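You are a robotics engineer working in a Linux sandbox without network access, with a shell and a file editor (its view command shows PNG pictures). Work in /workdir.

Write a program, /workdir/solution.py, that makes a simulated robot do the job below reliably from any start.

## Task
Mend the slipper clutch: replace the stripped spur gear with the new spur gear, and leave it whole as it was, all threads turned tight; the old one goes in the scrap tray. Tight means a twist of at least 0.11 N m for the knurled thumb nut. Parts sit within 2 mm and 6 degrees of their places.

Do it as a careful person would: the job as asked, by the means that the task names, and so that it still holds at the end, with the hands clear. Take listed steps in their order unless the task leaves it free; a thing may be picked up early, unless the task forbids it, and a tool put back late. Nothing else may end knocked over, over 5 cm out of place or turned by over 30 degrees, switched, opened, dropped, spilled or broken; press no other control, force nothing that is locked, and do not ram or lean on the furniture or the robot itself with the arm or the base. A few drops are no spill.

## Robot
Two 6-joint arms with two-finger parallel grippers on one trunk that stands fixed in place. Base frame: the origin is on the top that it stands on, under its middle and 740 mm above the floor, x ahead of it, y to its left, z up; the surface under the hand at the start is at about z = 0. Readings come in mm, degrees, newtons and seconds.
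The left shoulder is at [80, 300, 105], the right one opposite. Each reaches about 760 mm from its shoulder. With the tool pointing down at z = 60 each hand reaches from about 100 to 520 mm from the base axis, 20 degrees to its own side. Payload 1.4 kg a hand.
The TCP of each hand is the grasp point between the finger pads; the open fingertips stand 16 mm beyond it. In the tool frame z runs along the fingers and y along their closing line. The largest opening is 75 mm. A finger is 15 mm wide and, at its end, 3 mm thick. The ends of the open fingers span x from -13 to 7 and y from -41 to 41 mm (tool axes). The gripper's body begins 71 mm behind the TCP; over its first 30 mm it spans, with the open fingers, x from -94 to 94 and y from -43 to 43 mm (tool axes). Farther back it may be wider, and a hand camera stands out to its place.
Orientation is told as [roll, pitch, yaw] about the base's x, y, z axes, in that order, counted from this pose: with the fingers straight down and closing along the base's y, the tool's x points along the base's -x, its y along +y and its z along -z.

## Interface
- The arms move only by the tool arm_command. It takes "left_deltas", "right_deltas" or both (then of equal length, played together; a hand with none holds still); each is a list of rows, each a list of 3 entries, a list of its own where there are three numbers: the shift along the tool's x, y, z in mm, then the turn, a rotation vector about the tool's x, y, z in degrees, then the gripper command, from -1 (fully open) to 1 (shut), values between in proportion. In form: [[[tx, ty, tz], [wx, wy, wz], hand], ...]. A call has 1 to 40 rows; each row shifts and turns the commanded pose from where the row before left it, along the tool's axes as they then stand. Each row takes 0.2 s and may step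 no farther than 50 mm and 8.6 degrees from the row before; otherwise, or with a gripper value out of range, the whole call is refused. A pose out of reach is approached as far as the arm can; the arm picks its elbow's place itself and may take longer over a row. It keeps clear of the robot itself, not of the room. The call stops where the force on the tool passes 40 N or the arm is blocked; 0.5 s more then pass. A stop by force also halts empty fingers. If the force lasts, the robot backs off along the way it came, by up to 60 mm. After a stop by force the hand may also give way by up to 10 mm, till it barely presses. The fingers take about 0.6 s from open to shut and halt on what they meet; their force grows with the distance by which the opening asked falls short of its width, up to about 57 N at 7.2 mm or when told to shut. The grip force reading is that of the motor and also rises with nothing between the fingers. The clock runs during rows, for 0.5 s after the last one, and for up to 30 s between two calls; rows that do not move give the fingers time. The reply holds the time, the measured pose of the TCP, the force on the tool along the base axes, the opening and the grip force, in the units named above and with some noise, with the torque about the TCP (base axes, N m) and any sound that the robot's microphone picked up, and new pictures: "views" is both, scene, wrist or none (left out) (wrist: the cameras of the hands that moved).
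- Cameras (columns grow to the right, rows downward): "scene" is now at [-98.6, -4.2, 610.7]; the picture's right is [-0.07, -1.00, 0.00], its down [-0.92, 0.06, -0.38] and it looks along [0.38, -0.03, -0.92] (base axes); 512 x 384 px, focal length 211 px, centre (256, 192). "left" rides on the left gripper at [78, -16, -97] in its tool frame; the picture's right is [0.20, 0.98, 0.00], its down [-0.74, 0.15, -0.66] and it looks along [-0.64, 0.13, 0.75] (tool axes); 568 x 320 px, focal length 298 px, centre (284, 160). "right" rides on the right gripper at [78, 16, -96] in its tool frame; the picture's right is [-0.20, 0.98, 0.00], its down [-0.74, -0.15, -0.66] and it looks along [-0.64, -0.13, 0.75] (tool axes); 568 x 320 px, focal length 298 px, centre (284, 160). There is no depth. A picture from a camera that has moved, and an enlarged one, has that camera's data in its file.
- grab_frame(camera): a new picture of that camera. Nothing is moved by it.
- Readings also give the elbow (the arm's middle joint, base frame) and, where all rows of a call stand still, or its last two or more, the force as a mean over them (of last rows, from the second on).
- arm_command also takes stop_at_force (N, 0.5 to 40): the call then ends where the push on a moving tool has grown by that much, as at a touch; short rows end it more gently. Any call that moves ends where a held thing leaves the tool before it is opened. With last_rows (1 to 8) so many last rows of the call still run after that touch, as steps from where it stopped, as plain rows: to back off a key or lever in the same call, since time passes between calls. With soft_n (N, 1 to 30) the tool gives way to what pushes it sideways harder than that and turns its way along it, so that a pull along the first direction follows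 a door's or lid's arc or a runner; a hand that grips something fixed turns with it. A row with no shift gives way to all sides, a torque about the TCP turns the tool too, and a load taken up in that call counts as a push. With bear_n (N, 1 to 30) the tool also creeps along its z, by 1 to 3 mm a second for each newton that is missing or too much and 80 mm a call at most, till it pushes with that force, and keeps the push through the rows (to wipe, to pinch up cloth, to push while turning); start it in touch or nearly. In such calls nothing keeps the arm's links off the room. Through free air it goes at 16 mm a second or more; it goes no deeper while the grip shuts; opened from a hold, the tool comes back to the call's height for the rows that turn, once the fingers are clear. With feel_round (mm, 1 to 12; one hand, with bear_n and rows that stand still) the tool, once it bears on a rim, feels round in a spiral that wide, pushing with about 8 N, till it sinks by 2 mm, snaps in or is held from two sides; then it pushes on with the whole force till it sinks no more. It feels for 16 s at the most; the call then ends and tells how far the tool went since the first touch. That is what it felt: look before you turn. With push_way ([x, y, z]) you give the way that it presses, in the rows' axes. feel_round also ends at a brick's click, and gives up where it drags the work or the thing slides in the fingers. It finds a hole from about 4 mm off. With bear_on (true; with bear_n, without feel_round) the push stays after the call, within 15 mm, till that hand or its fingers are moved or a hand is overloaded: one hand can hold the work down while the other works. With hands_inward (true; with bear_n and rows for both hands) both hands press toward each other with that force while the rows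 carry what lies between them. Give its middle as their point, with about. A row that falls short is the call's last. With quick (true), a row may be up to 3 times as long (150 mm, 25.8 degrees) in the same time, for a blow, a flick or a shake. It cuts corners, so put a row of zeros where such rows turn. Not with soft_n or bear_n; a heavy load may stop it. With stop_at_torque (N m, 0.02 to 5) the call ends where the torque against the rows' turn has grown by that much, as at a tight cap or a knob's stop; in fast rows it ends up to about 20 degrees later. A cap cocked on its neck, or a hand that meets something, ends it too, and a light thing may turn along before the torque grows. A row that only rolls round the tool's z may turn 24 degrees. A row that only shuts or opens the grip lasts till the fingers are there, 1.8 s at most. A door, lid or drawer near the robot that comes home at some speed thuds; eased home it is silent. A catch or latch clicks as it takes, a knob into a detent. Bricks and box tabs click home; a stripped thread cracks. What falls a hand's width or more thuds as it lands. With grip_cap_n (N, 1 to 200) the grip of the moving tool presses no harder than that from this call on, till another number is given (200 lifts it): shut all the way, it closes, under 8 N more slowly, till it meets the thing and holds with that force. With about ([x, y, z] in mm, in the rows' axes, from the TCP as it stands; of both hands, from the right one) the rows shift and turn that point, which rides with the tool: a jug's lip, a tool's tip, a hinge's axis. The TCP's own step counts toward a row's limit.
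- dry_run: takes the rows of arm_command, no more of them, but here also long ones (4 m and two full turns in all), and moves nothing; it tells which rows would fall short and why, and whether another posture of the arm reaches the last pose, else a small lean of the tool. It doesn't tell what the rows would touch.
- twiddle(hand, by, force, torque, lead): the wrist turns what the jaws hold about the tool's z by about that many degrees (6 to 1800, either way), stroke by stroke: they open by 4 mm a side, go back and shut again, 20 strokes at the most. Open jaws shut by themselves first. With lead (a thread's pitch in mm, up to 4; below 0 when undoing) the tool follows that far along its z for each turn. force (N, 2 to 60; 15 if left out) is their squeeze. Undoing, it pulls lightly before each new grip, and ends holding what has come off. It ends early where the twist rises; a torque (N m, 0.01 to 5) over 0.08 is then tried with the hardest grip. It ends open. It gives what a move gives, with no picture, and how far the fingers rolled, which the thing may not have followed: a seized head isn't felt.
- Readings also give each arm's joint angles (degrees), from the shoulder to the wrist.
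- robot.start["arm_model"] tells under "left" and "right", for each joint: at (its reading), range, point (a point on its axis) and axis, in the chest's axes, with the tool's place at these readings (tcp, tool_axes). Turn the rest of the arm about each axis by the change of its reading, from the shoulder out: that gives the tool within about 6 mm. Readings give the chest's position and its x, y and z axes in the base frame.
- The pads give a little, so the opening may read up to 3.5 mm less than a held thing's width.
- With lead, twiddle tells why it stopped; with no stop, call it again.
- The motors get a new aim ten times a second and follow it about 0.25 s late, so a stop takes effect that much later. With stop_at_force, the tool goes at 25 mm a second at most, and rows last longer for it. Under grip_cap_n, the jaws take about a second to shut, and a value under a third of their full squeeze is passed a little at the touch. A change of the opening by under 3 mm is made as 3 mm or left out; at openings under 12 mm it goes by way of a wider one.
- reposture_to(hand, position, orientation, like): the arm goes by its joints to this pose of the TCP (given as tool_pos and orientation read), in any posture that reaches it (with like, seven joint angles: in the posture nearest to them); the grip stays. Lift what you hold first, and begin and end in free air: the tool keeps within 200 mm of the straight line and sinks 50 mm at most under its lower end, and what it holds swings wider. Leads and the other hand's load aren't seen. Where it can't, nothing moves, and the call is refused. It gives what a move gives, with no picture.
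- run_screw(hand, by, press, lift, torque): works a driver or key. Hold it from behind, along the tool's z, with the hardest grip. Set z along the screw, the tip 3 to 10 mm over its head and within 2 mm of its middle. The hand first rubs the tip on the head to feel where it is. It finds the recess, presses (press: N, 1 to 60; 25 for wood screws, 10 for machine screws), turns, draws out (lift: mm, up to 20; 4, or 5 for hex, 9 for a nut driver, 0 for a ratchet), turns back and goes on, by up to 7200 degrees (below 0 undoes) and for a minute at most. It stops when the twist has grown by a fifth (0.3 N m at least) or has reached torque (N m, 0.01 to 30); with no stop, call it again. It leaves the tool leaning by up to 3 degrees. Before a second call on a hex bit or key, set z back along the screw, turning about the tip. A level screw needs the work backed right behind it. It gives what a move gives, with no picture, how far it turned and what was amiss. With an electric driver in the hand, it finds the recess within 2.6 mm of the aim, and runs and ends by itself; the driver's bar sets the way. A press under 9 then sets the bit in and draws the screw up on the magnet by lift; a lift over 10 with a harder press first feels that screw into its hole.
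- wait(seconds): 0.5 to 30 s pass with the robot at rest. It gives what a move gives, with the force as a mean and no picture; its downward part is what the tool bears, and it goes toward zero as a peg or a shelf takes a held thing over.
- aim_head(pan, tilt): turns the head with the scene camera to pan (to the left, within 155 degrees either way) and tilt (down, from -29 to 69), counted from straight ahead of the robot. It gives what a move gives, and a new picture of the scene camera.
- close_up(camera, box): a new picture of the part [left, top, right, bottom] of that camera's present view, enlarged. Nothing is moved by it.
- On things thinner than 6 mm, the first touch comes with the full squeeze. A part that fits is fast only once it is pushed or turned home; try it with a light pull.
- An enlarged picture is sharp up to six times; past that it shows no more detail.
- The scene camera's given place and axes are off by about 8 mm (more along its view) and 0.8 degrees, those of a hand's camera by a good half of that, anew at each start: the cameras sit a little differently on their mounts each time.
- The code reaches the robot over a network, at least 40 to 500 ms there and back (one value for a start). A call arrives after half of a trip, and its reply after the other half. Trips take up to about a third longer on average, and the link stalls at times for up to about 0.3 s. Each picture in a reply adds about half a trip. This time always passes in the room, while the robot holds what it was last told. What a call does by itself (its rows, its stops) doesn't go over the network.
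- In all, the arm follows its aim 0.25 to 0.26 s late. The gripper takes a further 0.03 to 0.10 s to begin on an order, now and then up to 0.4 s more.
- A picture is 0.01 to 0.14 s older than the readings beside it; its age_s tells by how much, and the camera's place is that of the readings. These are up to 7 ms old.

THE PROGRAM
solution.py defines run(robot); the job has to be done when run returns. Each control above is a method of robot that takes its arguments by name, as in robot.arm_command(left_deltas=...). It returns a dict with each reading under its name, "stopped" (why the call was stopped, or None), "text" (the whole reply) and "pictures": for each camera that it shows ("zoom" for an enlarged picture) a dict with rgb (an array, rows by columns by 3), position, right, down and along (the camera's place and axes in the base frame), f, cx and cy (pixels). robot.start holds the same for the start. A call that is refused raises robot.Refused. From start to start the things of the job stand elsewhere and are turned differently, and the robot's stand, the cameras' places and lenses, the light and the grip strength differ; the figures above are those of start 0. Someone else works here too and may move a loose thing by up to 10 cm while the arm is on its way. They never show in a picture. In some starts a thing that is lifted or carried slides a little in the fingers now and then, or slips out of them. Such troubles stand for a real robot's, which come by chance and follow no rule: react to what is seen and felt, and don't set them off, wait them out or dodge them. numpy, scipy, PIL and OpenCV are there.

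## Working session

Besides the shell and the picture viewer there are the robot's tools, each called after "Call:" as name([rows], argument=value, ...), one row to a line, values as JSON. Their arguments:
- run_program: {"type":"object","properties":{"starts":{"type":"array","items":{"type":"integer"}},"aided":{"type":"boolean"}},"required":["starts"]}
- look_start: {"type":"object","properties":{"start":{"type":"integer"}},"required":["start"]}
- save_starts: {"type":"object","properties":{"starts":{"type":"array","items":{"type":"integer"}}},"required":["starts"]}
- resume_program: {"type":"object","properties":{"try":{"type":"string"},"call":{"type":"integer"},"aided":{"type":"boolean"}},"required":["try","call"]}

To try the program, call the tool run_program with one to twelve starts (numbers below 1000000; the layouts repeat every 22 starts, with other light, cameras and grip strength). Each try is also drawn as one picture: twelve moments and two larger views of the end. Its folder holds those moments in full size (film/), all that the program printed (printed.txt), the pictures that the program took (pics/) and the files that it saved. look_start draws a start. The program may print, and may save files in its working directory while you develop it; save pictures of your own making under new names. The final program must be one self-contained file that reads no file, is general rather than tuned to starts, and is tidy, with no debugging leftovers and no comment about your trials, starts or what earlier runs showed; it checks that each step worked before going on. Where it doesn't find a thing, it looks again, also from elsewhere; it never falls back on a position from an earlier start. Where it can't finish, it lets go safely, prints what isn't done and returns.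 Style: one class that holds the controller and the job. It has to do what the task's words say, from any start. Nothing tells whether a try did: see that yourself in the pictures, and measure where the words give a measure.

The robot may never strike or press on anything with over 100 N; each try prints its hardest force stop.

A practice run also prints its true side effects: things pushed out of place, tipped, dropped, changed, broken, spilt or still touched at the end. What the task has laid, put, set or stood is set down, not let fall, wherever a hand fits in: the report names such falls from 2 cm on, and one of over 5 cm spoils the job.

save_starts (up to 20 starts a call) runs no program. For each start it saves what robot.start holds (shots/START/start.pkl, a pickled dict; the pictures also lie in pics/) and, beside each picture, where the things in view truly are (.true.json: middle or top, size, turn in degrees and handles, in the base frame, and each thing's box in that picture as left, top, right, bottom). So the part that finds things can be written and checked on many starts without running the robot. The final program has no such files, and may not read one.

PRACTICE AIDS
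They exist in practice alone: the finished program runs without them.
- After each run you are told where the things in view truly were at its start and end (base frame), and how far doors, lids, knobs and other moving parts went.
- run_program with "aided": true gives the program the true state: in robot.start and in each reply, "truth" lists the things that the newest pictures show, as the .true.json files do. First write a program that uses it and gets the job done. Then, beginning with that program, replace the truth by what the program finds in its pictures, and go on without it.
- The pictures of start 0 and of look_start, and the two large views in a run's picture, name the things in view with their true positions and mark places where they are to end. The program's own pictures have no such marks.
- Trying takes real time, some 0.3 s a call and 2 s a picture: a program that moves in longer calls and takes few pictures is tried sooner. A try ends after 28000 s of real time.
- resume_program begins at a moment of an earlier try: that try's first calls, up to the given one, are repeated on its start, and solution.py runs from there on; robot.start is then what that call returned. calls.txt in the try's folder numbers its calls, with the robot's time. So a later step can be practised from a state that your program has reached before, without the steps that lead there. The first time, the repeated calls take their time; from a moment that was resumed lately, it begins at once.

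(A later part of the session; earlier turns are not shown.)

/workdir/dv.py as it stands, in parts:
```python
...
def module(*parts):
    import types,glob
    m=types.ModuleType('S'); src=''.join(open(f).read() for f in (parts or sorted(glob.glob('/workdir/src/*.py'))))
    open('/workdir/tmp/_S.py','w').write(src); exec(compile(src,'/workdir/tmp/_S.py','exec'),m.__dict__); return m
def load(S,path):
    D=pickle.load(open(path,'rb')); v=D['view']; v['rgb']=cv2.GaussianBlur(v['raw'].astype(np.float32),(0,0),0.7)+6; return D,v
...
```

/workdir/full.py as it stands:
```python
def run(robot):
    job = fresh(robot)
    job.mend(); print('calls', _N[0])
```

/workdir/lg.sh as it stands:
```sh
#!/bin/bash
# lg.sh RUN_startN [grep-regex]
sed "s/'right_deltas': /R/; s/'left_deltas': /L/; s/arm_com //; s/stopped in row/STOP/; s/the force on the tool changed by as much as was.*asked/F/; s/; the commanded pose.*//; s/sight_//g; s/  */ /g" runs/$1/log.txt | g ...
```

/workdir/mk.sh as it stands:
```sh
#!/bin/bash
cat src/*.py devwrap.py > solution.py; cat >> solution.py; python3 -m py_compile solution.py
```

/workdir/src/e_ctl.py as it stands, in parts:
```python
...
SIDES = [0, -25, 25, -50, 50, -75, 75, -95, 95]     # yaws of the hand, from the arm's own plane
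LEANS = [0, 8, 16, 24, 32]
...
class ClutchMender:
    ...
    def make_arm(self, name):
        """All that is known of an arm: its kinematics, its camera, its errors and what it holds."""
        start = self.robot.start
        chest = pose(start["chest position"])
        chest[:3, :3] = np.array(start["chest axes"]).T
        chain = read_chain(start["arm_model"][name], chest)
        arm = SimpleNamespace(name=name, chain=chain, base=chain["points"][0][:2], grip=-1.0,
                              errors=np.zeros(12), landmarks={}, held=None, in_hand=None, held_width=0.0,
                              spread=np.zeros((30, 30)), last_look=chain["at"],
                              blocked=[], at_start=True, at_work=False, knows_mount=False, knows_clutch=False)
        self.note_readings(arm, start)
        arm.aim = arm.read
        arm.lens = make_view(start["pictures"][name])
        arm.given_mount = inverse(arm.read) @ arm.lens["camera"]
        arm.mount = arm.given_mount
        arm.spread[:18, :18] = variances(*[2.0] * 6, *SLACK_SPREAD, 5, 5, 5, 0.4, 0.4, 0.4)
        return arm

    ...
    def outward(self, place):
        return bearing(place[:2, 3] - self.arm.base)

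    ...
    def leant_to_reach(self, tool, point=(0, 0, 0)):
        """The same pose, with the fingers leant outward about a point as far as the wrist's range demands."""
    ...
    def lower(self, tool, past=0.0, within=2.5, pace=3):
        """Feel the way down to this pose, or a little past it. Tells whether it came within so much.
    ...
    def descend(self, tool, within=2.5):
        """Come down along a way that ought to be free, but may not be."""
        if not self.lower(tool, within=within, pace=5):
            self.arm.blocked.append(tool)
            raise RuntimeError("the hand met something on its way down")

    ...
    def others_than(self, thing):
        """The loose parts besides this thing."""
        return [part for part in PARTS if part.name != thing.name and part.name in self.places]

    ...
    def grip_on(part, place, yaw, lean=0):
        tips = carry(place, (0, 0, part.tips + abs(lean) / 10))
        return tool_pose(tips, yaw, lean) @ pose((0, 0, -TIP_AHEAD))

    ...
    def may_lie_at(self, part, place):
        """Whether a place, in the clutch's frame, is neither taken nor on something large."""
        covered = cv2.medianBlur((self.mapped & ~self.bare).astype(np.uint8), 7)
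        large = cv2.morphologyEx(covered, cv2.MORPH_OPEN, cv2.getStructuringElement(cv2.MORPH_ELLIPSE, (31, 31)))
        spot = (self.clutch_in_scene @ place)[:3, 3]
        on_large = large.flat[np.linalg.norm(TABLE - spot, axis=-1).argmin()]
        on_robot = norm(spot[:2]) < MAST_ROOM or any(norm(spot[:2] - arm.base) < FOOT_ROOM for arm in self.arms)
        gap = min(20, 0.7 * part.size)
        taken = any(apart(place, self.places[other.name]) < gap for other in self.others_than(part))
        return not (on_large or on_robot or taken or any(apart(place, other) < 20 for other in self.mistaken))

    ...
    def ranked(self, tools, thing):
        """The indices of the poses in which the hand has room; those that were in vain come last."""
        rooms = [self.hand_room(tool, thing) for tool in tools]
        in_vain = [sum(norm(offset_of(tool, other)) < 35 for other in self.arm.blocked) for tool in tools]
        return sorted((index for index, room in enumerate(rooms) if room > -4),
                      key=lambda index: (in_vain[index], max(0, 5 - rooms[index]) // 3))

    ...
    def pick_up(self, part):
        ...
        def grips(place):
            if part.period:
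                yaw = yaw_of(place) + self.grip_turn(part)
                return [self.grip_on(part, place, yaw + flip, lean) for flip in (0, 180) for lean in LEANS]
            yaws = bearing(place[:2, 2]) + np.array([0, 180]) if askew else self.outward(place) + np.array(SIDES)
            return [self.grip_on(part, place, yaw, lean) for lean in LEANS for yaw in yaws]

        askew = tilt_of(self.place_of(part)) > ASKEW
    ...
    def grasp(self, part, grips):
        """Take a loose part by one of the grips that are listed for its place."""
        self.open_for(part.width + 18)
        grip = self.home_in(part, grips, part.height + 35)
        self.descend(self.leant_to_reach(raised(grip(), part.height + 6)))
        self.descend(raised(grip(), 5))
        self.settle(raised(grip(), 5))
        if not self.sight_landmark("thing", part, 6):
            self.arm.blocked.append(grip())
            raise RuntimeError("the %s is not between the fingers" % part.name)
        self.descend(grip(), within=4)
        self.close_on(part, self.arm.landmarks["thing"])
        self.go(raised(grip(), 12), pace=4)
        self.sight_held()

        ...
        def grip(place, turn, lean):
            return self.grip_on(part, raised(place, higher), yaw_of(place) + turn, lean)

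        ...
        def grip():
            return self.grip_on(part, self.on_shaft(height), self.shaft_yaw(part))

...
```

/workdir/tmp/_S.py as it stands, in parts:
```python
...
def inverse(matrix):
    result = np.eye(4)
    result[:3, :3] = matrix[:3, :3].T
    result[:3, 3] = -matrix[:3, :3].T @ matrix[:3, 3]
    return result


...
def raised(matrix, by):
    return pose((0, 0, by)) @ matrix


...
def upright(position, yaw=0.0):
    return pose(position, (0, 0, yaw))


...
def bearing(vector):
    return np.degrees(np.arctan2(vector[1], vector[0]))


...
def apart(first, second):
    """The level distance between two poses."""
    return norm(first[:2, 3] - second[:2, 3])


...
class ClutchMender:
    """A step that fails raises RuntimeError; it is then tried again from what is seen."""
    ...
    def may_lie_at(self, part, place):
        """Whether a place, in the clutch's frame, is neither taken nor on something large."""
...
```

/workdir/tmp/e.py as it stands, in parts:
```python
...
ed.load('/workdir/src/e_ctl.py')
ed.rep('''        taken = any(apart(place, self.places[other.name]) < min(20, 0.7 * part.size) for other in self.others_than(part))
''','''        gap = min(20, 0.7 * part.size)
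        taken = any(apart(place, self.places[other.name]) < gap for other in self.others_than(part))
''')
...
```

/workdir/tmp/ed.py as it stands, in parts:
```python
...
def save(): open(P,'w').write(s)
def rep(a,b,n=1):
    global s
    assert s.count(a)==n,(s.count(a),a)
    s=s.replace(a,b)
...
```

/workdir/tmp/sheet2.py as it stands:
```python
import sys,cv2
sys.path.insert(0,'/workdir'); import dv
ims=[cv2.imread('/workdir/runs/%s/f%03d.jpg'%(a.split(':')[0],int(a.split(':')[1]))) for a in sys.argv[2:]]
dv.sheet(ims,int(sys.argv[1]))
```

View /workdir/tmp/a.png

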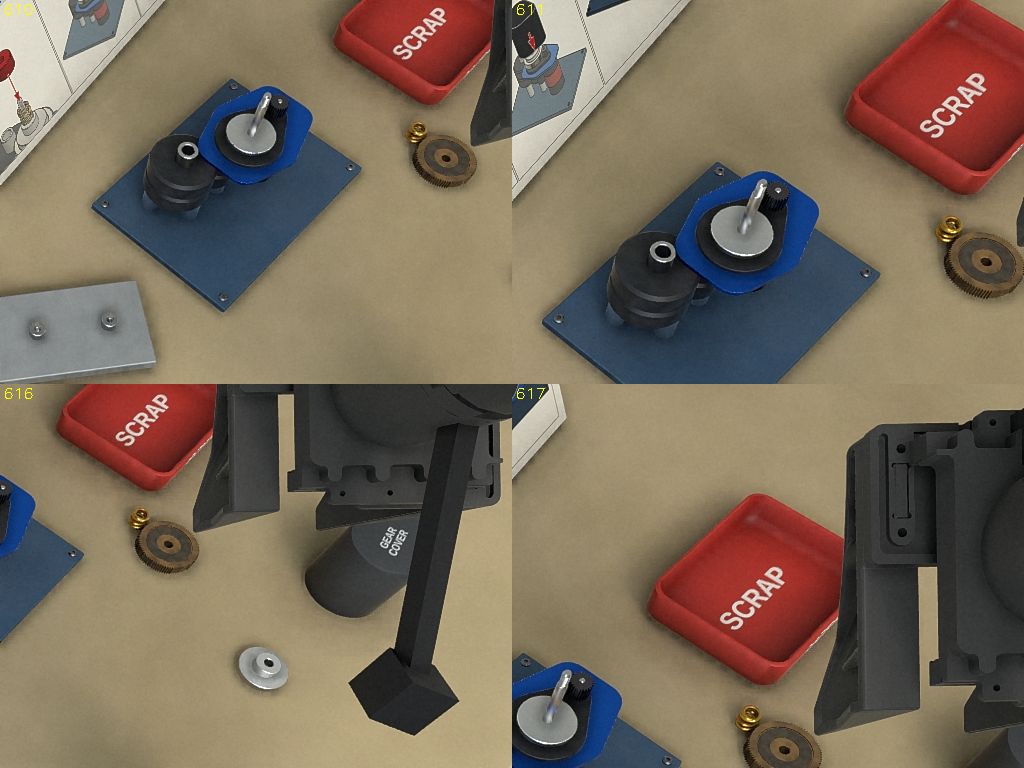

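```bash
cd /workdir && ls runs/058_start2400/map* runs/058_start2400/ck_*; cat > tmp/t66.py <<'E'
import sys; sys.path.insert(0,'/workdir')
import dv, json, cv2, numpy as np, glob, pickle
S=dv.module()
class Up(pickle.Unpickler):
    def persistent_load(s,i): return getattr(S,i)
st,n,_=Up(open('runs/058_start2400/ck_664_recover.pkl','rb')).load()
j=S.ClutchMender.__new__(S.ClutchMender); j.__dict__.update(st)
pl=S.inverse(j.clutch_in_scene)@S.upright((325,-373,2.6),0)
print(j.may_lie_at(S.OLD_GEAR,pl))
for k,v in j.places.items(): print(k,(j.clutch_in_scene@v)[:3,3].round())
print([(j.clutch_in_scene@v)[:3,3].round() for v in j.mistaken])
covered = cv2.medianBlur((j.mapped & ~j.bare).astype(np.uint8), 7)
large = cv2.morphologyEx(covered, cv2.MORPH_OPEN, cv2.getStructuringElement(cv2.MORPH_ELLIPSE, (31, 31)))
im=np.dstack([covered*255,large*255,(j.bare*255).astype(np.uint8)]); cv2.circle(im,(int((-373+700)/5),int((325+200)/5)),3,(255,255,255),-1)
cv2.imwrite('tmp/a.png',cv2.resize(im[::-1,::-1],None,fx=3,fy=3,interpolation=0))
E
python3 tmp/t66.py
```

```text
runs/058_start2400/ck_13_cover.pkl
runs/058_start2400/ck_156_recover.pkl
runs/058_start2400/ck_180_recover.pkl
runs/058_start2400/ck_223_spring.pkl
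runs/058_start2400/ck_243_recover.pkl
runs/058_start2400/ck_323_cover.pkl
runs/058_start2400/ck_356_tip.pkl
runs/058_start2400/ck_418_plate.pkl
runs/058_start2400/ck_436_recover.pkl
runs/058_start2400/ck_452_recover.pkl
runs/058_start2400/ck_482_gear.pkl
runs/058_start2400/ck_508_recover.pkl
runs/058_start2400/ck_52_nut.pkl
runs/058_start2400/ck_664_recover.pkl
runs/058_start2400/map1.png
runs/058_start2400/map148.png
runs/058_start2400/map211.png
runs/058_start2400/map238.png
runs/058_start2400/map337.png
runs/058_start2400/map357.png
runs/058_start2400/map4.png
runs/058_start2400/map407.png
runs/058_start2400/map431.png
runs/058_start2400/map44.png
runs/058_start2400/map471.png
runs/058_start2400/map567.png
runs/058_start2400/map612.png
runs/058_start2400/map642.png
runs/058_start2400/map7.png
False
scrap tray [ 456. -388.   -0.]
new gear [173.   1.  19.]
gear cover [ 288. -501.    1.]
thumb nut [ 100. -115.    3.]
spring [ 330. -364.    2.]
slipper plate [ 220. -419.    1.]
stripped gear [ 318. -230.    3.]
[]
```

View /workdir/tmp/a.png

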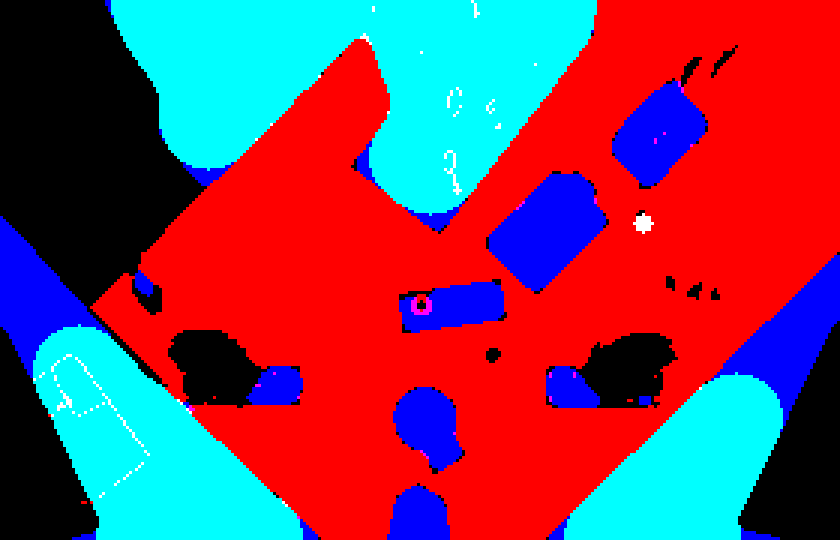

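```bash
cd /workdir && W=190 ./lg.sh 058_start2410 . | awk '{split($1,a,"["); if (a[2]+0>=180 && a[2]+0<=201) print}' | grep -v dry_run | head -40; echo; W=190 ./lg.sh 058_start2406 . | awk '{split($1,a,"["); if (a[2]+0>=244 && a[2]+0<=253) print}' | grep -v dry_run | head -20
```

```text
[180 355s] f035 fit_lying<form_of share 0.89 moved [-0.22 0.08 -0.44 -0.01 -0.01 0. ] at [ 286.6 -252.1 4.7 -0. ]
[180 355s] f036 fit_lying<form_of share 0.92 moved [ 0.28 0.33 0.13 0.03 -0. -0. ] at [ 286.9 -251.8 4.8 -0. ]
[180 355s] f037 fit_lying<form_of share 0.94 moved [ 0.57 -0.97 0.18 -0. 0. -0. ] at [ 287.4 -252.8 5. -0. ]
[180 355s] f038 fit_lying<form_of share 0.44 moved [ -1.38 -1.19 0.21 0. 0.05 -11.01] at [ 285.1 -251.6 5.4 -71. ]
[180 355s] f039 fit_lying<form_of share 0.30 moved [-1.66 -2.27 0.25 0. 0.02 5.84] at [ 284. -251.9 5.4 -54.2]
[180 355s] f040 fit_lying<form_of share 0.33 moved [ 3.13 -2.14 0.38 0. -0.02 -14.26] at [ 286.5 -256. 5.5 -74.3]
[180 355s] f041 fit_lying<form_of share 0.42 moved [-1.41 1.16 0.24 -0. 0.02 2.08] at [ 286.2 -250.5 5.4 -27.9]
[180 355s] f042 fit_lying<form_of share 0.33 moved [-1.94 -1.47 0.22 -0. 0.02 6.08] at [ 284.4 -252.5 5.4 -23.9]
[180 355s] f043 fit_lying<form_of share 0.19 moved [ 4.85 -3.05 0.04 0. 0.01 0.64] at [ 289.5 -257.3 5.2 -29.4]
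[180 355s] f044 fit_lying<form_of share 0.36 moved [-2.51 2.87 0.83 -0. 0.05 -6.7 ] at [ 284.3 -249.3 6. -6.7]
[180 355s] f045 fit_lying<form_of share 0.40 moved [-0.27 0.36 -0.84 -0. -0.01 -0.71] at [ 286.5 -251.8 4.3 -0.7]
[180 355s] f046 fit_lying<form_of share 0.34 moved [-1.32 -2.52 0.01 0. -0.01 7.08] at [ 285.5 -254.7 5.2 7.1]
[180 355s] f047 fit_lying<form_of share 0.23 moved [-3.52 3.84 0.06 -0. 0. -5.46] at [ 281.8 -250.6 5.2 24.5]
[180 355s] f048 fit_lying<form_of share 0.33 moved [-0.09 0.51 -0.42 0. 0.02 -8.06] at [ 286.5 -251.8 4.7 21.9]
[180 355s] f049 fit_lying<form_of share 0.38 moved [-0.55 -2.27 0.54 -0. 0.03 5.46] at [ 287.5 -254.5 5.7 35.5]
[180 355s] f050 fit_lying<form_of share 0.33 moved [ 1.3 2.99 0.08 0. -0.02 9. ] at [ 284.9 -249.6 5.2 69. ]
[180 355s] f051 fit_lying<form_of share 0.31 moved [-1.62 2.34 0.03 -0.01 0.01 -5.2 ] at [ 284. -252.4 5.2 54.8]
[180 355s] f052 fit_lying<form_of share 0.38 moved [-0.94 -0.86 -0.01 -0. 0. 0. ] at [ 287.1 -253.5 5.1 60. ]
[180 355s] f053 fit_lying<form_of share 0.38 moved [ 1.82 2.42 0.07 0. -0.01 4.41] at [ 284.4 -250.4 5.2 94.4]
[180 355s] f054 fit_lying<form_of share 0.19 moved [ 3.6 3.22 0.12 -0. 0.02 8.86] at [ 283.6 -248.6 5.3 98.9]
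[180 355s] f055 fit_lying<form_of share 0.42 moved [-2.3 0.8 0.24 0. 0.03 -3.02] at [ 286. -254.5 5.4 87. ]
[180 355s] <<< form_of (0, 20)
[180 355s] >>> pick_up thumb nut
[181 358s] {R4} [261.9, -285.1, 151.8] [2.9, 1.7, 67.7] F [1.0, 1.1, 0.1] T [0.0, 0.02, 0.01] w 38.0 0.0 
[183 362s] {R12} [257.3, -261.1, 66.7] [1.9, -13.3, 37.2] F [0.8, 0.8, 1.1] T [0.01, 0.02, 0.01] w 38.0 0.0 
[184 362s] f056 home_in share 1.00 moved [ 0.63 0.87 0.24 0.01 -0.02 0.04] at [ 288.1 -251.9 5.3 0. ]
[185 365s] {R7, 'stop_at_force': 5} [272.0, -250.6, 37.9] [2.1, -13.4, 37.4] F [0.2, -1.2, 0.8] T [0.04, 0.04, 0.01] w 38.0 0.0 
[186 366s] {R3, 'stop_at_force': 5} [272.5, -250.1, 27.2] [2.0, -13.4, 37.4] F [0.0, -1.4, 1.2] T [0.14, -0.01, -0.01] w 37.6 0.1 STOP 3 (right hand): F
[187 367s] {R1} [273.0, -252.0, 27.2] [2.0, -13.4, 37.2] F [-1.3, 0.4, -0.4] T [0.03, -0.02, -0.04] w 38.0 0.0 
[188 368s] {R1} [272.8, -251.8, 26.8] [1.7, -13.4, 37.4] F [0.0, 0.0, 2.9] T [0.13, -0.05, -0.01] w 38.0 0.0 
[189 369s] {R1} [272.7, -251.5, 26.3] [1.7, -13.6, 37.4] F [0.4, -2.0, 5.3] T [0.37, -0.25, 0.04] w 37.6 0.0 
[190 369s] f057 grasp share 0.93 moved [-1.26 0.16 0.94 -0.02 0.04 0.04] at [ 286.7 -251.9 6.2 0. ]
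[191 371s] {R1, 'stop_at_force': 5} [272.8, -251.7, 26.5] [1.4, -13.6, 37.5] F [-1.5, -0.4, -0.6] T [0.06, -0.05, -0.01] w 38.0 0.1 STOP 1 (right hand): F
[192 372s] {R1, 'stop_at_force': 9} [272.2, -251.9, 26.5] [1.5, -13.4, 37.4] F [-2.0, 0.1, -0.6] T [0.03, 0.0, -0.01] w 38.0 0.0 STOP 1 (right hand): F
[193 373s] {R1, 'stop_at_force': 14} [271.5, -251.6, 26.5] [1.7, -13.3, 37.4] F [-4.1, -2.8, 5.1] T [0.48, -0.54, 0.02] w 38.0 0.1 STOP 1 (right hand): F
[194 374s] {R1, 'stop_at_force': 14} [271.8, -251.7, 26.0] [1.6, -13.7, 37.4] F [-0.6, 0.1, 0.5] T [0.03, -0.02, 0.02] w 38.0 0.1 STOP 1 (right hand): F
[195 377s] TRUTH knurled thumb nut ([274.0, -247.0, 11.0], -36.0, 0) -> ([272.0, -245.0, 11.0], -36.0, 0)
[195 377s] {R6, 'grip_cap_n': 40} [269.4, -249.6, 26.8] [2.4, -13.1, 37.7] F [-1.6, -1.2, 4.9] T [0.37, -0.43, 0.08] w 18.6 39.0 
[196 378s] {R3} [268.8, -251.1, 34.0] [1.8, -12.9, 37.5] F [-0.2, -0.9, -1.7] T [0.03, -0.01, 0.07] w 18.6 38.9 
[197 378s] f058 held<grasp share 0.96 moved [-1.47 2.01 0.15 -0.1 -0.58 -0. ] at [ 3.2 -0.2 23.4 36.3]

[244 421s] f069 fit_lying<seek share 0.91 moved [-2.95 -1.95 3.84 8.47 -7.51 0. ] at [ 280.8 -200.4 4. 0.6]
[244 421s] <<< seek [ 280.84 -200.41 4.01 8.47 -7.51 0. ]
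[244 421s] >>> pick_up slipper plate
[245 424s] {R4} [200.2, -221.6, 152.5] [0.2, 0.0, 32.7] F [-0.5, 0.5, -0.8] T [0.01, -0.02, 0.01] w 34.7 0.1 
[247 428s] {R11} [277.5, -209.3, 74.2] [-0.3, -7.7, 50.8] F [0.7, 0.6, 0.7] T [-0.03, -0.01, -0.02] w 34.7 0.0 
[248 428s] f070 home_in share 0.92 moved [ 0.55 1.38 0.35 -0.32 -0.01 -0.01] at [ 281.3 -199.1 4.6 0.5]
[249 430s] {R6, 'stop_at_force': 5} [280.9, -205.9, 53.3] [-0.4, -7.6, 50.2] F [-0.6, -0.1, -0.3] T [-0.01, 0.02, -0.03] w 34.7 0.0 STOP 6 (right hand): F
[250 431s] {R2, 'stop_at_force': 9} [280.4, -205.5, 53.2] [-0.4, -7.6, 49.8] F [-0.9, -0.8, 0.1] T [-0.03, 0.01, 0.0] w 34.7 0.0 STOP 2 (right hand): F
[251 432s] {R2, 'stop_at_force': 14} [280.2, -205.7, 53.0] [-0.5, -7.7, 49.8] F [-1.5, -1.0, 1.6] T [0.02, -0.04, -0.02] w 34.7 0.1 STOP 2 (right hand): F
[252 433s] {R2, 'stop_at_force': 14} [280.8, -206.3, 52.6] [-0.5, -7.9, 49.6] F [-0.5, 0.4, 1.8] T [-0.02, -0.03, -0.01] w 34.6 0.1 STOP 2 (right hand): F
[252 433s] !!! pick_up the hand met something on its way down
[252 433s] PRINT Trying again: the hand met something on its way down
[252 433s] CHECKPOINT recover
[252 433s] >>> recover slipper plate
[253 435s] {R5} [281.2, -205.0, 147.8] [-0.4, -7.9, 48.9] F [-1.6, -0.5, -2.2] T [0.02, -0.05, -0.02] w 34.7 0.1 
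```

```bash
cd /workdir/tmp && cat ed.py | head -30; cat > e65.py <<'E'
from ed import *
load()
rep('''        gap = min(20, 0.7 * part.size)
        taken = any(apart(place, self.places[other.name]) < gap for other in self.others_than(part))
''','''        taken = any(apart(place, self.places[other.name]) < min(20, 0.7 * part.size)
                    for other in self.others_than(part) if other.size > 0.55 * part.size)
''')
rep('''            yaws = bearing(place[:2, 2]) + np.array([0, 180]) if askew else self.outward(place) + np.array(SIDES)
            return [self.grip_on(part, place, yaw, lean) for lean in LEANS for yaw in yaws]
''','''            along_tilt = [bearing(place[:2, 2]) + flip for flip in (0, 180) if askew]
            return [self.grip_on(part, place, yaw, lean)
                    for yaws in (along_tilt, self.outward(place) + np.array(SIDES)) for lean in LEANS for yaw in yaws]
''')
rep('''        self.descend(self.leant_to_reach(raised(grip(), part.height + 6)))
''','''        self.arm.tried.append(grip())
        self.descend(self.leant_to_reach(raised(grip(), part.height + 6)))
''')
rep('''            self.arm.blocked.append(grip())
''','')
rep('''        if not self.lower(tool, within=within, pace=5):
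            self.arm.blocked.append(tool)
''','''        if not self.lower(tool, within=within, pace=5):
''')
rep('''those that were in vain come last."""''','''those that were tried before come last."""''')
rep('in_vain = [sum','tries = [sum'); rep('(in_vain[index],','(tries[index],')
save()
E
python3 e65.py; cd ..; sed -i 's/\.blocked/.tried/g; s/blocked=\[\]/tried=[]/' src/e_ctl.py; grep -n "tried\|blocked" src/e_ctl.py; awk 'length>120' src/*.py
```

```text
def load(p):
    global s,P
    P=p; s=open(p).read()
def save(): open(P,'w').write(s)
def rep(a,b,n=1):
    global s
    assert s.count(a)==n,(s.count(a),a)
    s=s.replace(a,b)
def cut(a,b,new):
    global s
    i=s.index(a); j=s.index(b,i) if b else len(s); s=s[:i]+new+s[j:]
37:    """A step that fails raises RuntimeError; it is then tried again from what is seen."""
64:                              tried=[], at_start=True, at_work=False, knows_mount=False, knows_clutch=False)
182:        The joints' friction can feel like a touch, so an early touch is tried with more force.
195:            self.arm.tried.append(tool)
610:        in_vain = [sum(norm(offset_of(tool, other)) < 35 for other in self.arm.tried) for tool in tools]
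633:            self.arm.tried.append(tools[order[choice]])
658:        margins += [distance_to(tool[:3, 3]) - 35 for tool in self.arm.tried]
737:            self.arm.tried.append(grip())
755:            self.arm.tried.append(tool)Traceback (most recent call last):
  File "/workdir/tmp/e65.py", line 2, in <module>
    load()
    ~~~~^^
TypeError: load() missing 1 required positional argument: 'p'
```

```bash
cd /workdir/tmp && sed -i "s#^load()#load('/workdir/src/e_ctl.py')#; s/\.blocked/.tried/g" e65.py && python3 - <<'E'
s=open('e65.py').read()
a=s.index("rep('''        self.descend(self.leant"); b=s.index("rep('''            self.arm.tried.append(grip())"); c=s.index("rep('''        if not self.lower(tool, within")
s=s[:a]+s[b:c]+s[a:b]+s[c:]
open('e65.py','w').write(s)
E
python3 e65.py; cd ..; grep -n "tried" src/e_ctl.py; awk 'length>120' src/*.py; diff old/src_058/e_ctl.py src/e_ctl.py | head -70
```

```text
37:    """A step that fails raises RuntimeError; it is then tried again from what is seen."""
64:                              tried=[], at_start=True, at_work=False, knows_mount=False, knows_clutch=False)
182:        The joints' friction can feel like a touch, so an early touch is tried with more force.
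607:        """The indices of the poses in which the hand has room; those that were tried before come last."""
609:        tries = [sum(norm(offset_of(tool, other)) < 35 for other in self.arm.tried) for tool in tools]
632:            self.arm.tried.append(tools[order[choice]])
657:        margins += [distance_to(tool[:3, 3]) - 35 for tool in self.arm.tried]
733:        self.arm.tried.append(grip())
755:            self.arm.tried.append(tool)
64c64
<                               blocked=[], at_start=True, at_work=False, knows_mount=False, knows_clutch=False)
---
>                               tried=[], at_start=True, at_work=False, knows_mount=False, knows_clutch=False)
195d194
<             self.arm.blocked.append(tool)
515,516c514,515
<         gap = min(20, 0.7 * part.size)
<         taken = any(apart(place, self.places[other.name]) < gap for other in self.others_than(part))
---
>         taken = any(apart(place, self.places[other.name]) < min(20, 0.7 * part.size)
>                     for other in self.others_than(part) if other.size > 0.55 * part.size)
608c607
<         """The indices of the poses in which the hand has room; those that were in vain come last."""
---
>         """The indices of the poses in which the hand has room; those that were tried before come last."""
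610c609
<         in_vain = [sum(norm(offset_of(tool, other)) < 35 for other in self.arm.blocked) for tool in tools]
---
>         tries = [sum(norm(offset_of(tool, other)) < 35 for other in self.arm.tried) for tool in tools]
612c611
<                       key=lambda index: (in_vain[index], max(0, 5 - rooms[index]) // 3))
---
>                       key=lambda index: (tries[index], max(0, 5 - rooms[index]) // 3))
633c632
<             self.arm.blocked.append(tools[order[choice]])
---
>             self.arm.tried.append(tools[order[choice]])
658c657
<         margins += [distance_to(tool[:3, 3]) - 35 for tool in self.arm.blocked]
---
>         margins += [distance_to(tool[:3, 3]) - 35 for tool in self.arm.tried]
719,720c718,720
<             yaws = bearing(place[:2, 2]) + np.array([0, 180]) if askew else self.outward(place) + np.array(SIDES)
<             return [self.grip_on(part, place, yaw, lean) for lean in LEANS for yaw in yaws]
---
>             along_tilt = [bearing(place[:2, 2]) + flip for flip in (0, 180) if askew]
>             return [self.grip_on(part, place, yaw, lean)
>                     for yaws in (along_tilt, self.outward(place) + np.array(SIDES)) for lean in LEANS for yaw in yaws]
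732a733
>         self.arm.tried.append(grip())
737d737
<             self.arm.blocked.append(grip())
755c755
<             self.arm.blocked.append(tool)
---
>             self.arm.tried.append(tool)
```

```bash
cd /workdir && cp -r src old/src_059 && ./mk.sh < full.py
```

```text
(no output)
```

Call:
run_program(starts=[2420,2424,2425,2431,2436,2438,2441,2421,2433,2434,2439,2440], aided=true)

```text
start 2420: the program ran to its end; ended at 845 s after 457 calls; force stops 0; side effects: none; picture: runs/059_start2420/film.png
truly, at the start (base frame, mm): new spur gear middle [407.0, 239.0, 24.0], turned -129.0 degrees; gear cover middle [182.0, -2.0, 92.0], turned -135.0 degrees; scrap tray top [7.0, -148.0, 4.0], turned -135.0 degrees; peg block middle [374.0, 199.0, 13.0], turned -129.0 degrees; leaflet middle [465.0, -81.0, 133.0], turned -146.0 degrees; scrap tray middle [7.0, -148.0, 13.0], turned -135.0 degrees; duct tape middle [99.0, -587.0, 24.0], turned -135.0 degrees
truly, at the end (base frame, mm): new spur gear middle [188.0, 4.0, 76.0], turned 136.0 degrees; gear cover middle [182.0, -2.0, 92.0], turned -135.0 degrees; stripped spur gear middle [12.0, -149.0, 8.0], turned -43.0 degrees; scrap tray top [7.0, -148.0, 4.0], turned -135.0 degrees; peg block middle [374.0, 199.0, 13.0], turned -129.0 degrees; scrap tray middle [7.0, -148.0, 13.0], turned -135.0 degrees; leaflet middle [465.0, -81.0, 133.0], turned -146.0 degrees; duct tape middle [99.0, -587.0, 24.0], turned -135.0 degrees
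The clutch is mended.
calls 457

start 2424: the program ran to its end; ended at 1005 s after 522 calls; force stops 0; side effects: none; picture: runs/059_start2424/film.png
truly, at the start (base frame, mm): new spur gear middle [143.0, 166.0, 24.0], turned -83.0 degrees; gear cover middle [284.0, -101.0, 92.0], turned -45.0 degrees; scrap tray top [431.0, -276.0, 4.0], turned -45.0 degrees; scrap tray middle [431.0, -276.0, 13.0], turned -45.0 degrees; leaflet middle [551.0, -6.0, 133.0], turned -38.0 degrees; peg block middle [150.0, 114.0, 13.0], turned -83.0 degrees
truly, at the end (base frame, mm): gear cover middle [285.0, -101.0, 92.0], turned -44.0 degrees; stripped spur gear middle [424.0, -275.0, 8.0], turned -27.0 degrees; scrap tray top [431.0, -276.0, 4.0], turned -45.0 degrees; peg block middle [150.0, 114.0, 13.0], turned -83.0 degrees; scrap tray middle [431.0, -276.0, 13.0], turned -45.0 degrees
The clutch is mended.
calls 522

start 2425: the program ran to its end; ended at 871 s after 509 calls; force stops 0; side effects: none; picture: runs/059_start2425/film.png
truly, at the start (base frame, mm): new spur gear middle [165.0, 243.0, 24.0], turned -127.0 degrees; gear cover middle [182.0, -2.0, 92.0], turned -135.0 degrees; scrap tray top [7.0, -148.0, 4.0], turned -135.0 degrees; leaflet middle [419.0, -44.0, 133.0], turned -137.0 degrees; peg block middle [134.0, 201.0, 13.0], turned -127.0 degrees; scrap tray middle [7.0, -148.0, 13.0], turned -135.0 degrees; duct tape middle [99.0, -587.0, 24.0], turned -135.0 degrees
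truly, at the end (base frame, mm): gear cover middle [182.0, -2.0, 92.0], turned -135.0 degrees; stripped spur gear middle [16.0, -149.0, 8.0], turned -41.0 degrees; scrap tray top [7.0, -148.0, 4.0], turned -135.0 degrees; peg block middle [134.0, 201.0, 13.0], turned -127.0 degrees; scrap tray middle [7.0, -148.0, 13.0], turned -135.0 degrees; leaflet middle [419.0, -44.0, 133.0], turned -137.0 degrees; duct tape middle [99.0, -587.0, 24.0], turned -135.0 degrees
Trying again: the slipper plate does not sit right
The clutch is mended.
calls 509

start 2431: the program ran to its end; ended at 860 s after 497 calls; force stops 0; side effects: none; picture: runs/059_start2431/film.png
truly, at the start (base frame, mm): new spur gear middle [298.0, 213.0, 24.0], turned -172.0 degrees; gear cover middle [182.0, -2.0, 92.0], turned -135.0 degrees; scrap tray top [7.0, -148.0, 4.0], turned -135.0 degrees; peg block middle [246.0, 206.0, 13.0], turned -172.0 degrees; leaflet middle [424.0, -103.0, 133.0], turned -116.0 degrees; scrap tray middle [7.0, -148.0, 13.0], turned -135.0 degrees
truly, at the end (base frame, mm): gear cover middle [182.0, -2.0, 92.0], turned -134.0 degrees; stripped spur gear middle [2.0, -151.0, 8.0], turned -171.0 degrees; scrap tray top [7.0, -149.0, 4.0], turned -135.0 degrees; peg block middle [247.0, 206.0, 13.0], turned -172.0 degrees; scrap tray middle [7.0, -149.0, 13.0], turned -135.0 degrees; leaflet middle [424.0, -103.0, 133.0], turned -116.0 degrees; duct tape middle [99.0, -587.0, 24.0], turned -135.0 degrees
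The clutch is mended.
calls 497

start 2436: the program ran to its end; ended at 845 s after 497 calls; force stops 0; side effects: none; picture: runs/059_start2436/film.png
truly, at the start (base frame, mm): new spur gear middle [413.0, 194.0, 24.0], turned -119.0 degrees; gear cover middle [182.0, -2.0, 92.0], turned -135.0 degrees; scrap tray top [7.0, -148.0, 4.0], turned -135.0 degrees; peg block middle [387.0, 148.0, 13.0], turned -119.0 degrees; leaflet middle [443.0, -119.0, 133.0], turned -123.0 degrees; scrap tray middle [7.0, -148.0, 13.0], turned -135.0 degrees; duct tape middle [99.0, -587.0, 24.0], turned -135.0 degrees
truly, at the end (base frame, mm): new spur gear middle [187.0, 4.0, 76.0], turned 151.0 degrees; gear cover middle [182.0, -2.0, 92.0], turned -136.0 degrees; stripped spur gear middle [15.0, -152.0, 8.0], turned -45.0 degrees; scrap tray top [7.0, -148.0, 4.0], turned -135.0 degrees; peg block middle [387.0, 148.0, 13.0], turned -119.0 degrees; scrap tray middle [7.0, -148.0, 13.0], turned -135.0 degrees; leaflet middle [443.0, -119.0, 133.0], turned -123.0 degrees; duct tape middle [99.0, -587.0, 24.0], turned -135.0 degrees
The clutch is mended.
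calls 497

start 2438: the program ran to its end; ended at 943 s after 494 calls; force stops 0; side effects: none; picture: runs/059_start2438/film.png
truly, at the start (base frame, mm): new spur gear middle [318.0, 243.0, 24.0], turned -155.0 degrees; gear cover middle [182.0, -2.0, 92.0], turned -135.0 degrees; scrap tray top [7.0, -148.0, 4.0], turned -135.0 degrees; peg block middle [271.0, 221.0, 13.0], turned -155.0 degrees; leaflet middle [453.0, -72.0, 133.0], turned -132.0 degrees; duct tape middle [99.0, -587.0, 24.0], turned -135.0 degrees
truly, at the end (base frame, mm): gear cover middle [182.0, -2.0, 92.0], turned -135.0 degrees; stripped spur gear middle [16.0, -151.0, 8.0], turned -44.0 degrees; scrap tray top [7.0, -148.0, 4.0], turned -135.0 degrees; peg block middle [271.0, 221.0, 13.0], turned -155.0 degrees; scrap tray middle [7.0, -148.0, 13.0], turned -135.0 degrees; duct tape middle [99.0, -587.0, 24.0], turned -135.0 degrees; leaflet middle [453.0, -72.0, 133.0], turned -132.0 degrees
The clutch is mended.
calls 494

start 2441: the program ran to its end; ended at 898 s after 477 calls; force stops 0; side effects: none; picture: runs/059_start2441/film.png
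truly, at the start (base frame, mm): new spur gear middle [154.0, 241.0, 24.0], turned -98.0 degrees; gear cover middle [182.0, -2.0, 92.0], turned -135.0 degrees; scrap tray top [7.0, -148.0, 4.0], turned -135.0 degrees; leaflet middle [435.0, -72.0, 133.0], turned -147.0 degrees; peg block middle [147.0, 189.0, 13.0], turned -98.0 degrees; scrap tray middle [7.0, -148.0, 13.0], turned -135.0 degrees; duct tape middle [99.0, -587.0, 24.0], turned -135.0 degrees
truly, at the end (base frame, mm): gear cover middle [182.0, -2.0, 92.0], turned -136.0 degrees; stripped spur gear middle [16.0, -149.0, 8.0], turned -43.0 degrees; scrap tray top [7.0, -148.0, 4.0], turned -135.0 degrees; peg block middle [147.0, 189.0, 13.0], turned -98.0 degrees; scrap tray middle [7.0, -148.0, 13.0], turned -135.0 degrees; leaflet middle [435.0, -72.0, 133.0], turned -147.0 degrees; duct tape middle [99.0, -587.0, 24.0], turned -135.0 degrees
The clutch is mended.
calls 477

start 2421: the program ran to its end; ended at 841 s after 430 calls; force stops 0; side effects: none; picture: runs/059_start2421/film.png
truly, at the start (base frame, mm): new spur gear middle [60.0, -106.0, 24.0], turned -39.0 degrees; gear cover middle [320.0, -136.0, 92.0], turned -45.0 degrees; scrap tray top [467.0, -311.0, 4.0], turned -45.0 degrees; scrap tray middle [467.0, -311.0, 13.0], turned -45.0 degrees; leaflet middle [509.0, 35.0, 133.0], turned -48.0 degrees; peg block middle [101.0, -139.0, 13.0], turned -39.0 degrees
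truly, at the end (base frame, mm): gear cover middle [320.0, -136.0, 92.0], turned -45.0 degrees; stripped spur gear middle [461.0, -312.0, 8.0], turned -31.0 degrees; scrap tray top [467.0, -311.0, 4.0], turned -45.0 degrees; peg block middle [101.0, -139.0, 13.0], turned -39.0 degrees; scrap tray middle [467.0, -311.0, 13.0], turned -45.0 degrees; leaflet middle [509.0, 35.0, 133.0], turned -48.0 degrees
The clutch is mended.
calls 430

start 2433: the program ran to its end; ended at 841 s after 459 calls; force stops 0; side effects: none; picture: runs/059_start2433/film.png
truly, at the start (base frame, mm): new spur gear middle [186.0, 41.0, 24.0], turned -76.0 degrees; gear cover middle [320.0, -207.0, 92.0], turned -45.0 degrees; scrap tray top [467.0, -382.0, 4.0], turned -45.0 degrees; scrap tray middle [467.0, -382.0, 13.0], turned -45.0 degrees; leaflet middle [564.0, -51.0, 133.0], turned -39.0 degrees; peg block middle [198.0, -10.0, 13.0], turned -76.0 degrees
truly, at the end (base frame, mm): gear cover middle [320.0, -207.0, 92.0], turned -45.0 degrees; stripped spur gear middle [463.0, -380.0, 8.0], turned -67.0 degrees; scrap tray top [467.0, -382.0, 4.0], turned -45.0 degrees; peg block middle [198.0, -10.0, 13.0], turned -76.0 degrees; leaflet middle [564.0, -51.0, 133.0], turned -39.0 degrees; scrap tray middle [467.0, -382.0, 13.0], turned -45.0 degrees
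The clutch is mended.
calls 459

start 2434: the program ran to its end; ended at 980 s after 477 calls; force stops 0; side effects: none; picture: runs/059_start2434/film.png
truly, at the start (base frame, mm): new spur gear middle [177.0, 37.0, 24.0], turned -38.0 degrees; gear cover middle [355.0, -171.0, 92.0], turned -45.0 degrees; scrap tray top [502.0, -346.0, 4.0], turned -45.0 degrees; scrap tray middle [502.0, -346.0, 13.0], turned -45.0 degrees; peg block middle [218.0, 5.0, 13.0], turned -38.0 degrees; leaflet middle [590.0, -23.0, 133.0], turned -26.0 degrees
truly, at the end (base frame, mm): gear cover middle [355.0, -171.0, 92.0], turned -44.0 degrees; stripped spur gear middle [500.0, -339.0, 8.0], turned -111.0 degrees; scrap tray top [502.0, -346.0, 4.0], turned -45.0 degrees; peg block middle [218.0, 5.0, 13.0], turned -38.0 degrees; leaflet middle [590.0, -23.0, 133.0], turned -26.0 degrees; scrap tray middle [502.0, -346.0, 13.0], turned -45.0 degrees
The clutch is mended.
calls 477

start 2439: the program ran to its end; ended at 938 s after 457 calls; force stops 0; side effects: none; picture: runs/059_start2439/film.png
truly, at the start (base frame, mm): new spur gear middle [136.0, 75.0, 24.0], turned -42.0 degrees; gear cover middle [284.0, -171.0, 92.0], turned -45.0 degrees; scrap tray top [431.0, -346.0, 4.0], turned -45.0 degrees; scrap tray middle [431.0, -346.0, 13.0], turned -45.0 degrees; peg block middle [175.0, 40.0, 13.0], turned -42.0 degrees; leaflet middle [517.0, -6.0, 133.0], turned -54.0 degrees
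truly, at the end (base frame, mm): gear cover middle [284.0, -171.0, 92.0], turned -45.0 degrees; stripped spur gear middle [425.0, -344.0, 8.0], turned -62.0 degrees; scrap tray top [431.0, -346.0, 4.0], turned -45.0 degrees; peg block middle [174.0, 40.0, 13.0], turned -42.0 degrees; scrap tray middle [431.0, -346.0, 13.0], turned -45.0 degrees; leaflet middle [517.0, -6.0, 133.0], turned -54.0 degrees
The clutch is mended.
calls 457

start 2440: the program ran to its end; ended at 862 s after 452 calls; force stops 0; side effects: none; picture: runs/059_start2440/film.png
truly, at the start (base frame, mm): new spur gear middle [147.0, -172.0, 24.0], turned -73.0 degrees; gear cover middle [355.0, -171.0, 92.0], turned -45.0 degrees; scrap tray top [502.0, -346.0, 4.0], turned -45.0 degrees; scrap tray middle [502.0, -346.0, 13.0], turned -45.0 degrees; peg block middle [163.0, -222.0, 13.0], turned -73.0 degrees; leaflet middle [552.0, 54.0, 133.0], turned -40.0 degrees; notebook middle [14.0, 615.0, 7.0], turned -53.0 degrees
truly, at the end (base frame, mm): gear cover middle [355.0, -171.0, 92.0], turned -45.0 degrees; stripped spur gear middle [500.0, -342.0, 8.0], turned -87.0 degrees; scrap tray top [502.0, -346.0, 4.0], turned -45.0 degrees; peg block middle [163.0, -222.0, 13.0], turned -73.0 degrees; leaflet middle [552.0, 54.0, 133.0], turned -40.0 degrees; scrap tray middle [502.0, -346.0, 13.0], turned -45.0 degrees; notebook middle [14.0, 615.0, 7.0], turned -53.0 degrees
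The clutch is mended.
calls 452
```

```bash
cd /workdir; cat chk.py | head -40; python3 chk.py 059; W=170 ./lg.sh 059_start2425 'slide_on|on_shaft|!!!|TRUTH|recover|take_off' | tail -32 | head -26
```

```text
import sys,re,glob
for d in sorted(glob.glob('runs/%s_start*'%sys.argv[1])):
    L=open(d+'/log.txt').read().split('\n'); last={}
    for l in L:
        m=re.search(r'TRUTH (.*?) \(.*-> \((.*)\)',l)
        if m: last[m.group(1).split()[0]+m.group(1).split()[-1]]=eval('('+m.group(2)+')')
    i=max(k for k,l in enumerate(L) if '>>> tighten' in l); tw=[]
    for l in L[i:]:
        m=re.search(r' T \[.*?, .*?, (.*?)\]',l)
        if m: tw.append(float(m.group(1)))
        if '<<< tighten' in l: break
    j=max(k for k,l in enumerate(L) if '>>> snap_on' in l)
    snap=[re.search(r'F \[.*?\]',l).group(0) for l in L[j:] if 'snap' in l and 'arm_com' in l]
    print(d[5:],{k:(v[0][2],v[2]) for k,v in last.items() if k[:5] in('newge','slipp','knurl')},'twist',tw[-4:],'tightens',sum('>>> tighten' in l for l in L),'snap',snap)
059_start2420 {'knurlednut': (111.0, 0), 'slipperspring': (99.0, 0), 'slipperplate': (86.0, 0), 'newgear': (76.0, 0)} twist [0.14, 0.21, 0.35, 0.32] tightens 1 snap ['F [0.9, -4.8, 18.0]']
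059_start2421 {'knurlednut': (111.0, 0), 'slipperspring': (99.0, 0), 'slipperplate': (86.0, 0), 'newgear': (76.0, 0)} twist [0.16, 0.22, 0.29, 0.26] tightens 1 snap ['F [2.8, 0.4, 13.5]']
059_start2424 {'newgear': (76.0, 0), 'knurlednut': (111.0, 0), 'slipperspring': (99.0, 0), 'slipperplate': (86.0, 0)} twist [0.23, 0.21, 0.27, 0.29] tightens 1 snap ['F [3.4, 3.6, 15.6]']
059_start2425 {'knurlednut': (111.0, 0), 'slipperspring': (99.0, 0), 'slipperplate': (86.0, 0), 'newgear': (76.0, 0)} twist [0.24, 0.23, 0.29, 0.29] tightens 1 snap ['F [0.4, -3.8, 21.1]']
059_start2431 {'knurlednut': (111.0, 0), 'slipperspring': (99.0, 0), 'slipperplate': (86.0, 0), 'newgear': (76.0, 0)} twist [0.19, 0.19, 0.28, 0.28] tightens 1 snap ['F [-2.2, -1.6, 18.9]']
059_start2433 {'knurlednut': (111.0, 0), 'slipperspring': (99.0, 0), 'slipperplate': (86.0, 0), 'newgear': (76.0, 0)} twist [0.24, 0.24, 0.28, 0.29] tightens 1 snap ['F [3.6, 0.2, 21.8]']
059_start2434 {'knurlednut': (111.0, 0), 'slipperspring': (99.0, 0), 'slipperplate': (86.0, 0), 'newgear': (76.0, 0)} twist [0.19, 0.19, 0.27, 0.31] tightens 1 snap ['F [4.6, 0.0, 19.9]']
059_start2436 {'knurlednut': (111.0, 0), 'slipperspring': (99.0, 0), 'slipperplate': (86.0, 0), 'newgear': (76.0, 0)} twist [0.18, 0.22, 0.27, 0.27] tightens 1 snap ['F [1.0, -4.1, 16.0]']
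059_start2438 {'knurlednut': (111.0, 0), 'slipperspring': (99.0, 0), 'slipperplate': (86.0, 0), 'newgear': (76.0, 0)} twist [0.23, 0.22, 0.27, 0.3] tightens 1 snap ['F [0.3, -3.4, 20.6]']
059_start2439 {'knurlednut': (111.0, 0), 'slipperspring': (99.0, 0), 'slipperplate': (86.0, 0), 'newgear': (76.0, 0)} twist [0.21, 0.19, 0.31, 0.3] tightens 1 snap ['F [1.6, -0.6, 17.1]']
059_start2440 {'knurlednut': (111.0, 0), 'slipperspring': (99.0, 0), 'slipperplate': (86.0, 0), 'newgear': (76.0, 0)} twist [0.22, 0.23, 0.33, 0.34] tightens 1 snap ['F [1.6, 0.2, 17.4]']
059_start2441 {'knurlednut': (111.0, 0), 'slipperspring': (99.0, 0), 'slipperplate': (86.0, 0), 'newgear': (76.0, 0)} twist [0.19, 0.19, 0.27, 0.29] tightens 1 snap ['F [0.9, -3.8, 20.5]']
[302 500s] >>> on_shaft slipper plate
[303 500s] f077 on_shaft<let_go_on_shaft share 0.52 moved [ 0.4 0.05 2.89 -0.16 -0.13 0. ] at [ 197.1 3. 82.9 -133.1]
[303 500s] <<< on_shaft [ 0.56 -0.02 82.89 -0.16 -0.13 0. ]
[303 500s] !!! slide_on the slipper plate does not sit right
[303 500s] CHECKPOINT recover
[303 500s] >>> recover slipper plate
[307 503s] >>> on_shaft slipper plate
[308 503s] f080 on_shaft<recover share 0.50 moved [ 0.43 0.06 3.01 -0.07 -0.1 0. ] at [ 197.1 3. 83. -133.1]
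[308 503s] <<< on_shaft [ 0.57 0. 83.01 -0.07 -0.1 0. ]
[308 503s] >>> take_off slipper plate
[319 516s] f083 held<take_off share 0.58 moved [-0.66 -0.83 -1.13 -1.06 1.13 -0. ] at [ 0.7 -0. 23.6 67.9]
[319 516s] f084 held<take_off share 0.46 moved [-0.85 -2.18 -1.92 7.73 0.15 -0. ] at [ 0.8 0. 24.3 67.9]
[319 516s] >>> slide_on slipper plate
[331 528s] >>> on_shaft slipper plate
[332 528s] f089 on_shaft<let_go_on_shaft share 0.87 moved [-0.15 0.51 1.24 -0.03 0.18 -0. ] at [ 197.5 3.2 81.2 -133. ]
[332 528s] <<< on_shaft [-0.02 0.45 81.24 -0.03 0.18 -0. ]
[336 534s] TRUTH slipper spring ([207.0, 161.0, 7.0], -112.0, 0) -> ([165.0, 131.0, 7.0], -112.0, 0)
[352 550s] >>> slide_on spring
[362 562s] TRUTH slipper spring ([165.0, 131.0, 7.0], -112.0, 0) -> ([187.0, 4.0, 99.0], -121.0, 0)
[364 563s] >>> on_shaft spring
[365 563s] f107 on_shaft<let_go_on_shaft share 0.62 moved [-0.05 0. 0.02 0. 0.12 -0. ] at [ 197.7 4.2 92. -132.8]
[365 563s] <<< on_shaft [ 0.12 -0.08 92.02 0. 0.12 -0. ]
[391 604s] TRUTH knurled thumb nut ([263.0, 225.0, 5.0], -152.0, 0) -> ([187.0, 4.0, 115.0], 65.0, 0)
[415 676s] TRUTH knurled thumb nut ([187.0, 4.0, 115.0], 65.0, 0) -> ([187.0, 4.0, 113.0], -14.0, 0)
[442 767s] TRUTH knurled thumb nut ([187.0, 4.0, 113.0], -14.0, 0) -> ([187.0, 4.0, 111.0], 71.0, 0)
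[463 813s] >>> on_shaft thumb nut
```

```bash
cd /workdir && W=170 ./lg.sh 059_start2425 'TRUTH slipper plate|lower_onto' | head; python3 tmp/sheet2.py 2 059_start2425:77 059_start2425:80 059_start2425:89 059_start2425:83; for d in runs/05[29]_*; do grep -A3 ">>> slide_on slipper plate" $d/log.txt >/dev/null; awk '/>>> sight_on_shaft slipper plate/{f=1;next} f&&/share/{print $5,$6,$(NF-1); f=0}' $d/log.txt | tr '\n' ';'; done
```

```text
[196 364s] TRUTH slipper plate ([187.0, 4.0, 86.0], -135.0, 0) -> ([335.0, 237.0, 6.0], -82.0, 0)
[273 460s] >>> lower_onto_shaft
[274 464s] <<< lower_onto_shaft [ 0.07 -0.97 71.52 0.16 0.07 34.66]
[298 494s] >>> lower_onto_shaft
[299 497s] <<< lower_onto_shaft [ 0.13 -0.08 81.23 0.17 -0.19 0.12]
[300 499s] TRUTH slipper plate ([335.0, 237.0, 6.0], -82.0, 0) -> ([188.0, 3.0, 86.0], -135.0, 0)
[326 521s] >>> lower_onto_shaft
[328 525s] <<< lower_onto_shaft [-0.15 -1.25 81.89 -0.02 0.12 -0.08]
[360 557s] >>> lower_onto_shaft
[361 560s] <<< lower_onto_shaft [ 0.21 0.77 89.76 0.31 -0.01 124.74]
share 0.93 80.7;share 0.90 80.3;share 0.84 81.6;share 0.86 80.3;share 0.89 80.6;share 0.91 80.8;share 0.90 80.6;share 0.88 80.3;share 0.91 80.4;share 0.90 80.3;share 0.92 81.;share 0.93 80.5;share 0.91 81.;share 0.95 80.3;share 0.52 82.9;share 0.50 83.;share 0.87 -133.;share 0.92 80.2;share 0.92 80.5;share 0.93 80.3;share 0.81 80.4;share 0.92 81.2;share 0.83 -46.;share 0.88 80.9;share 0.91 81.2;
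```

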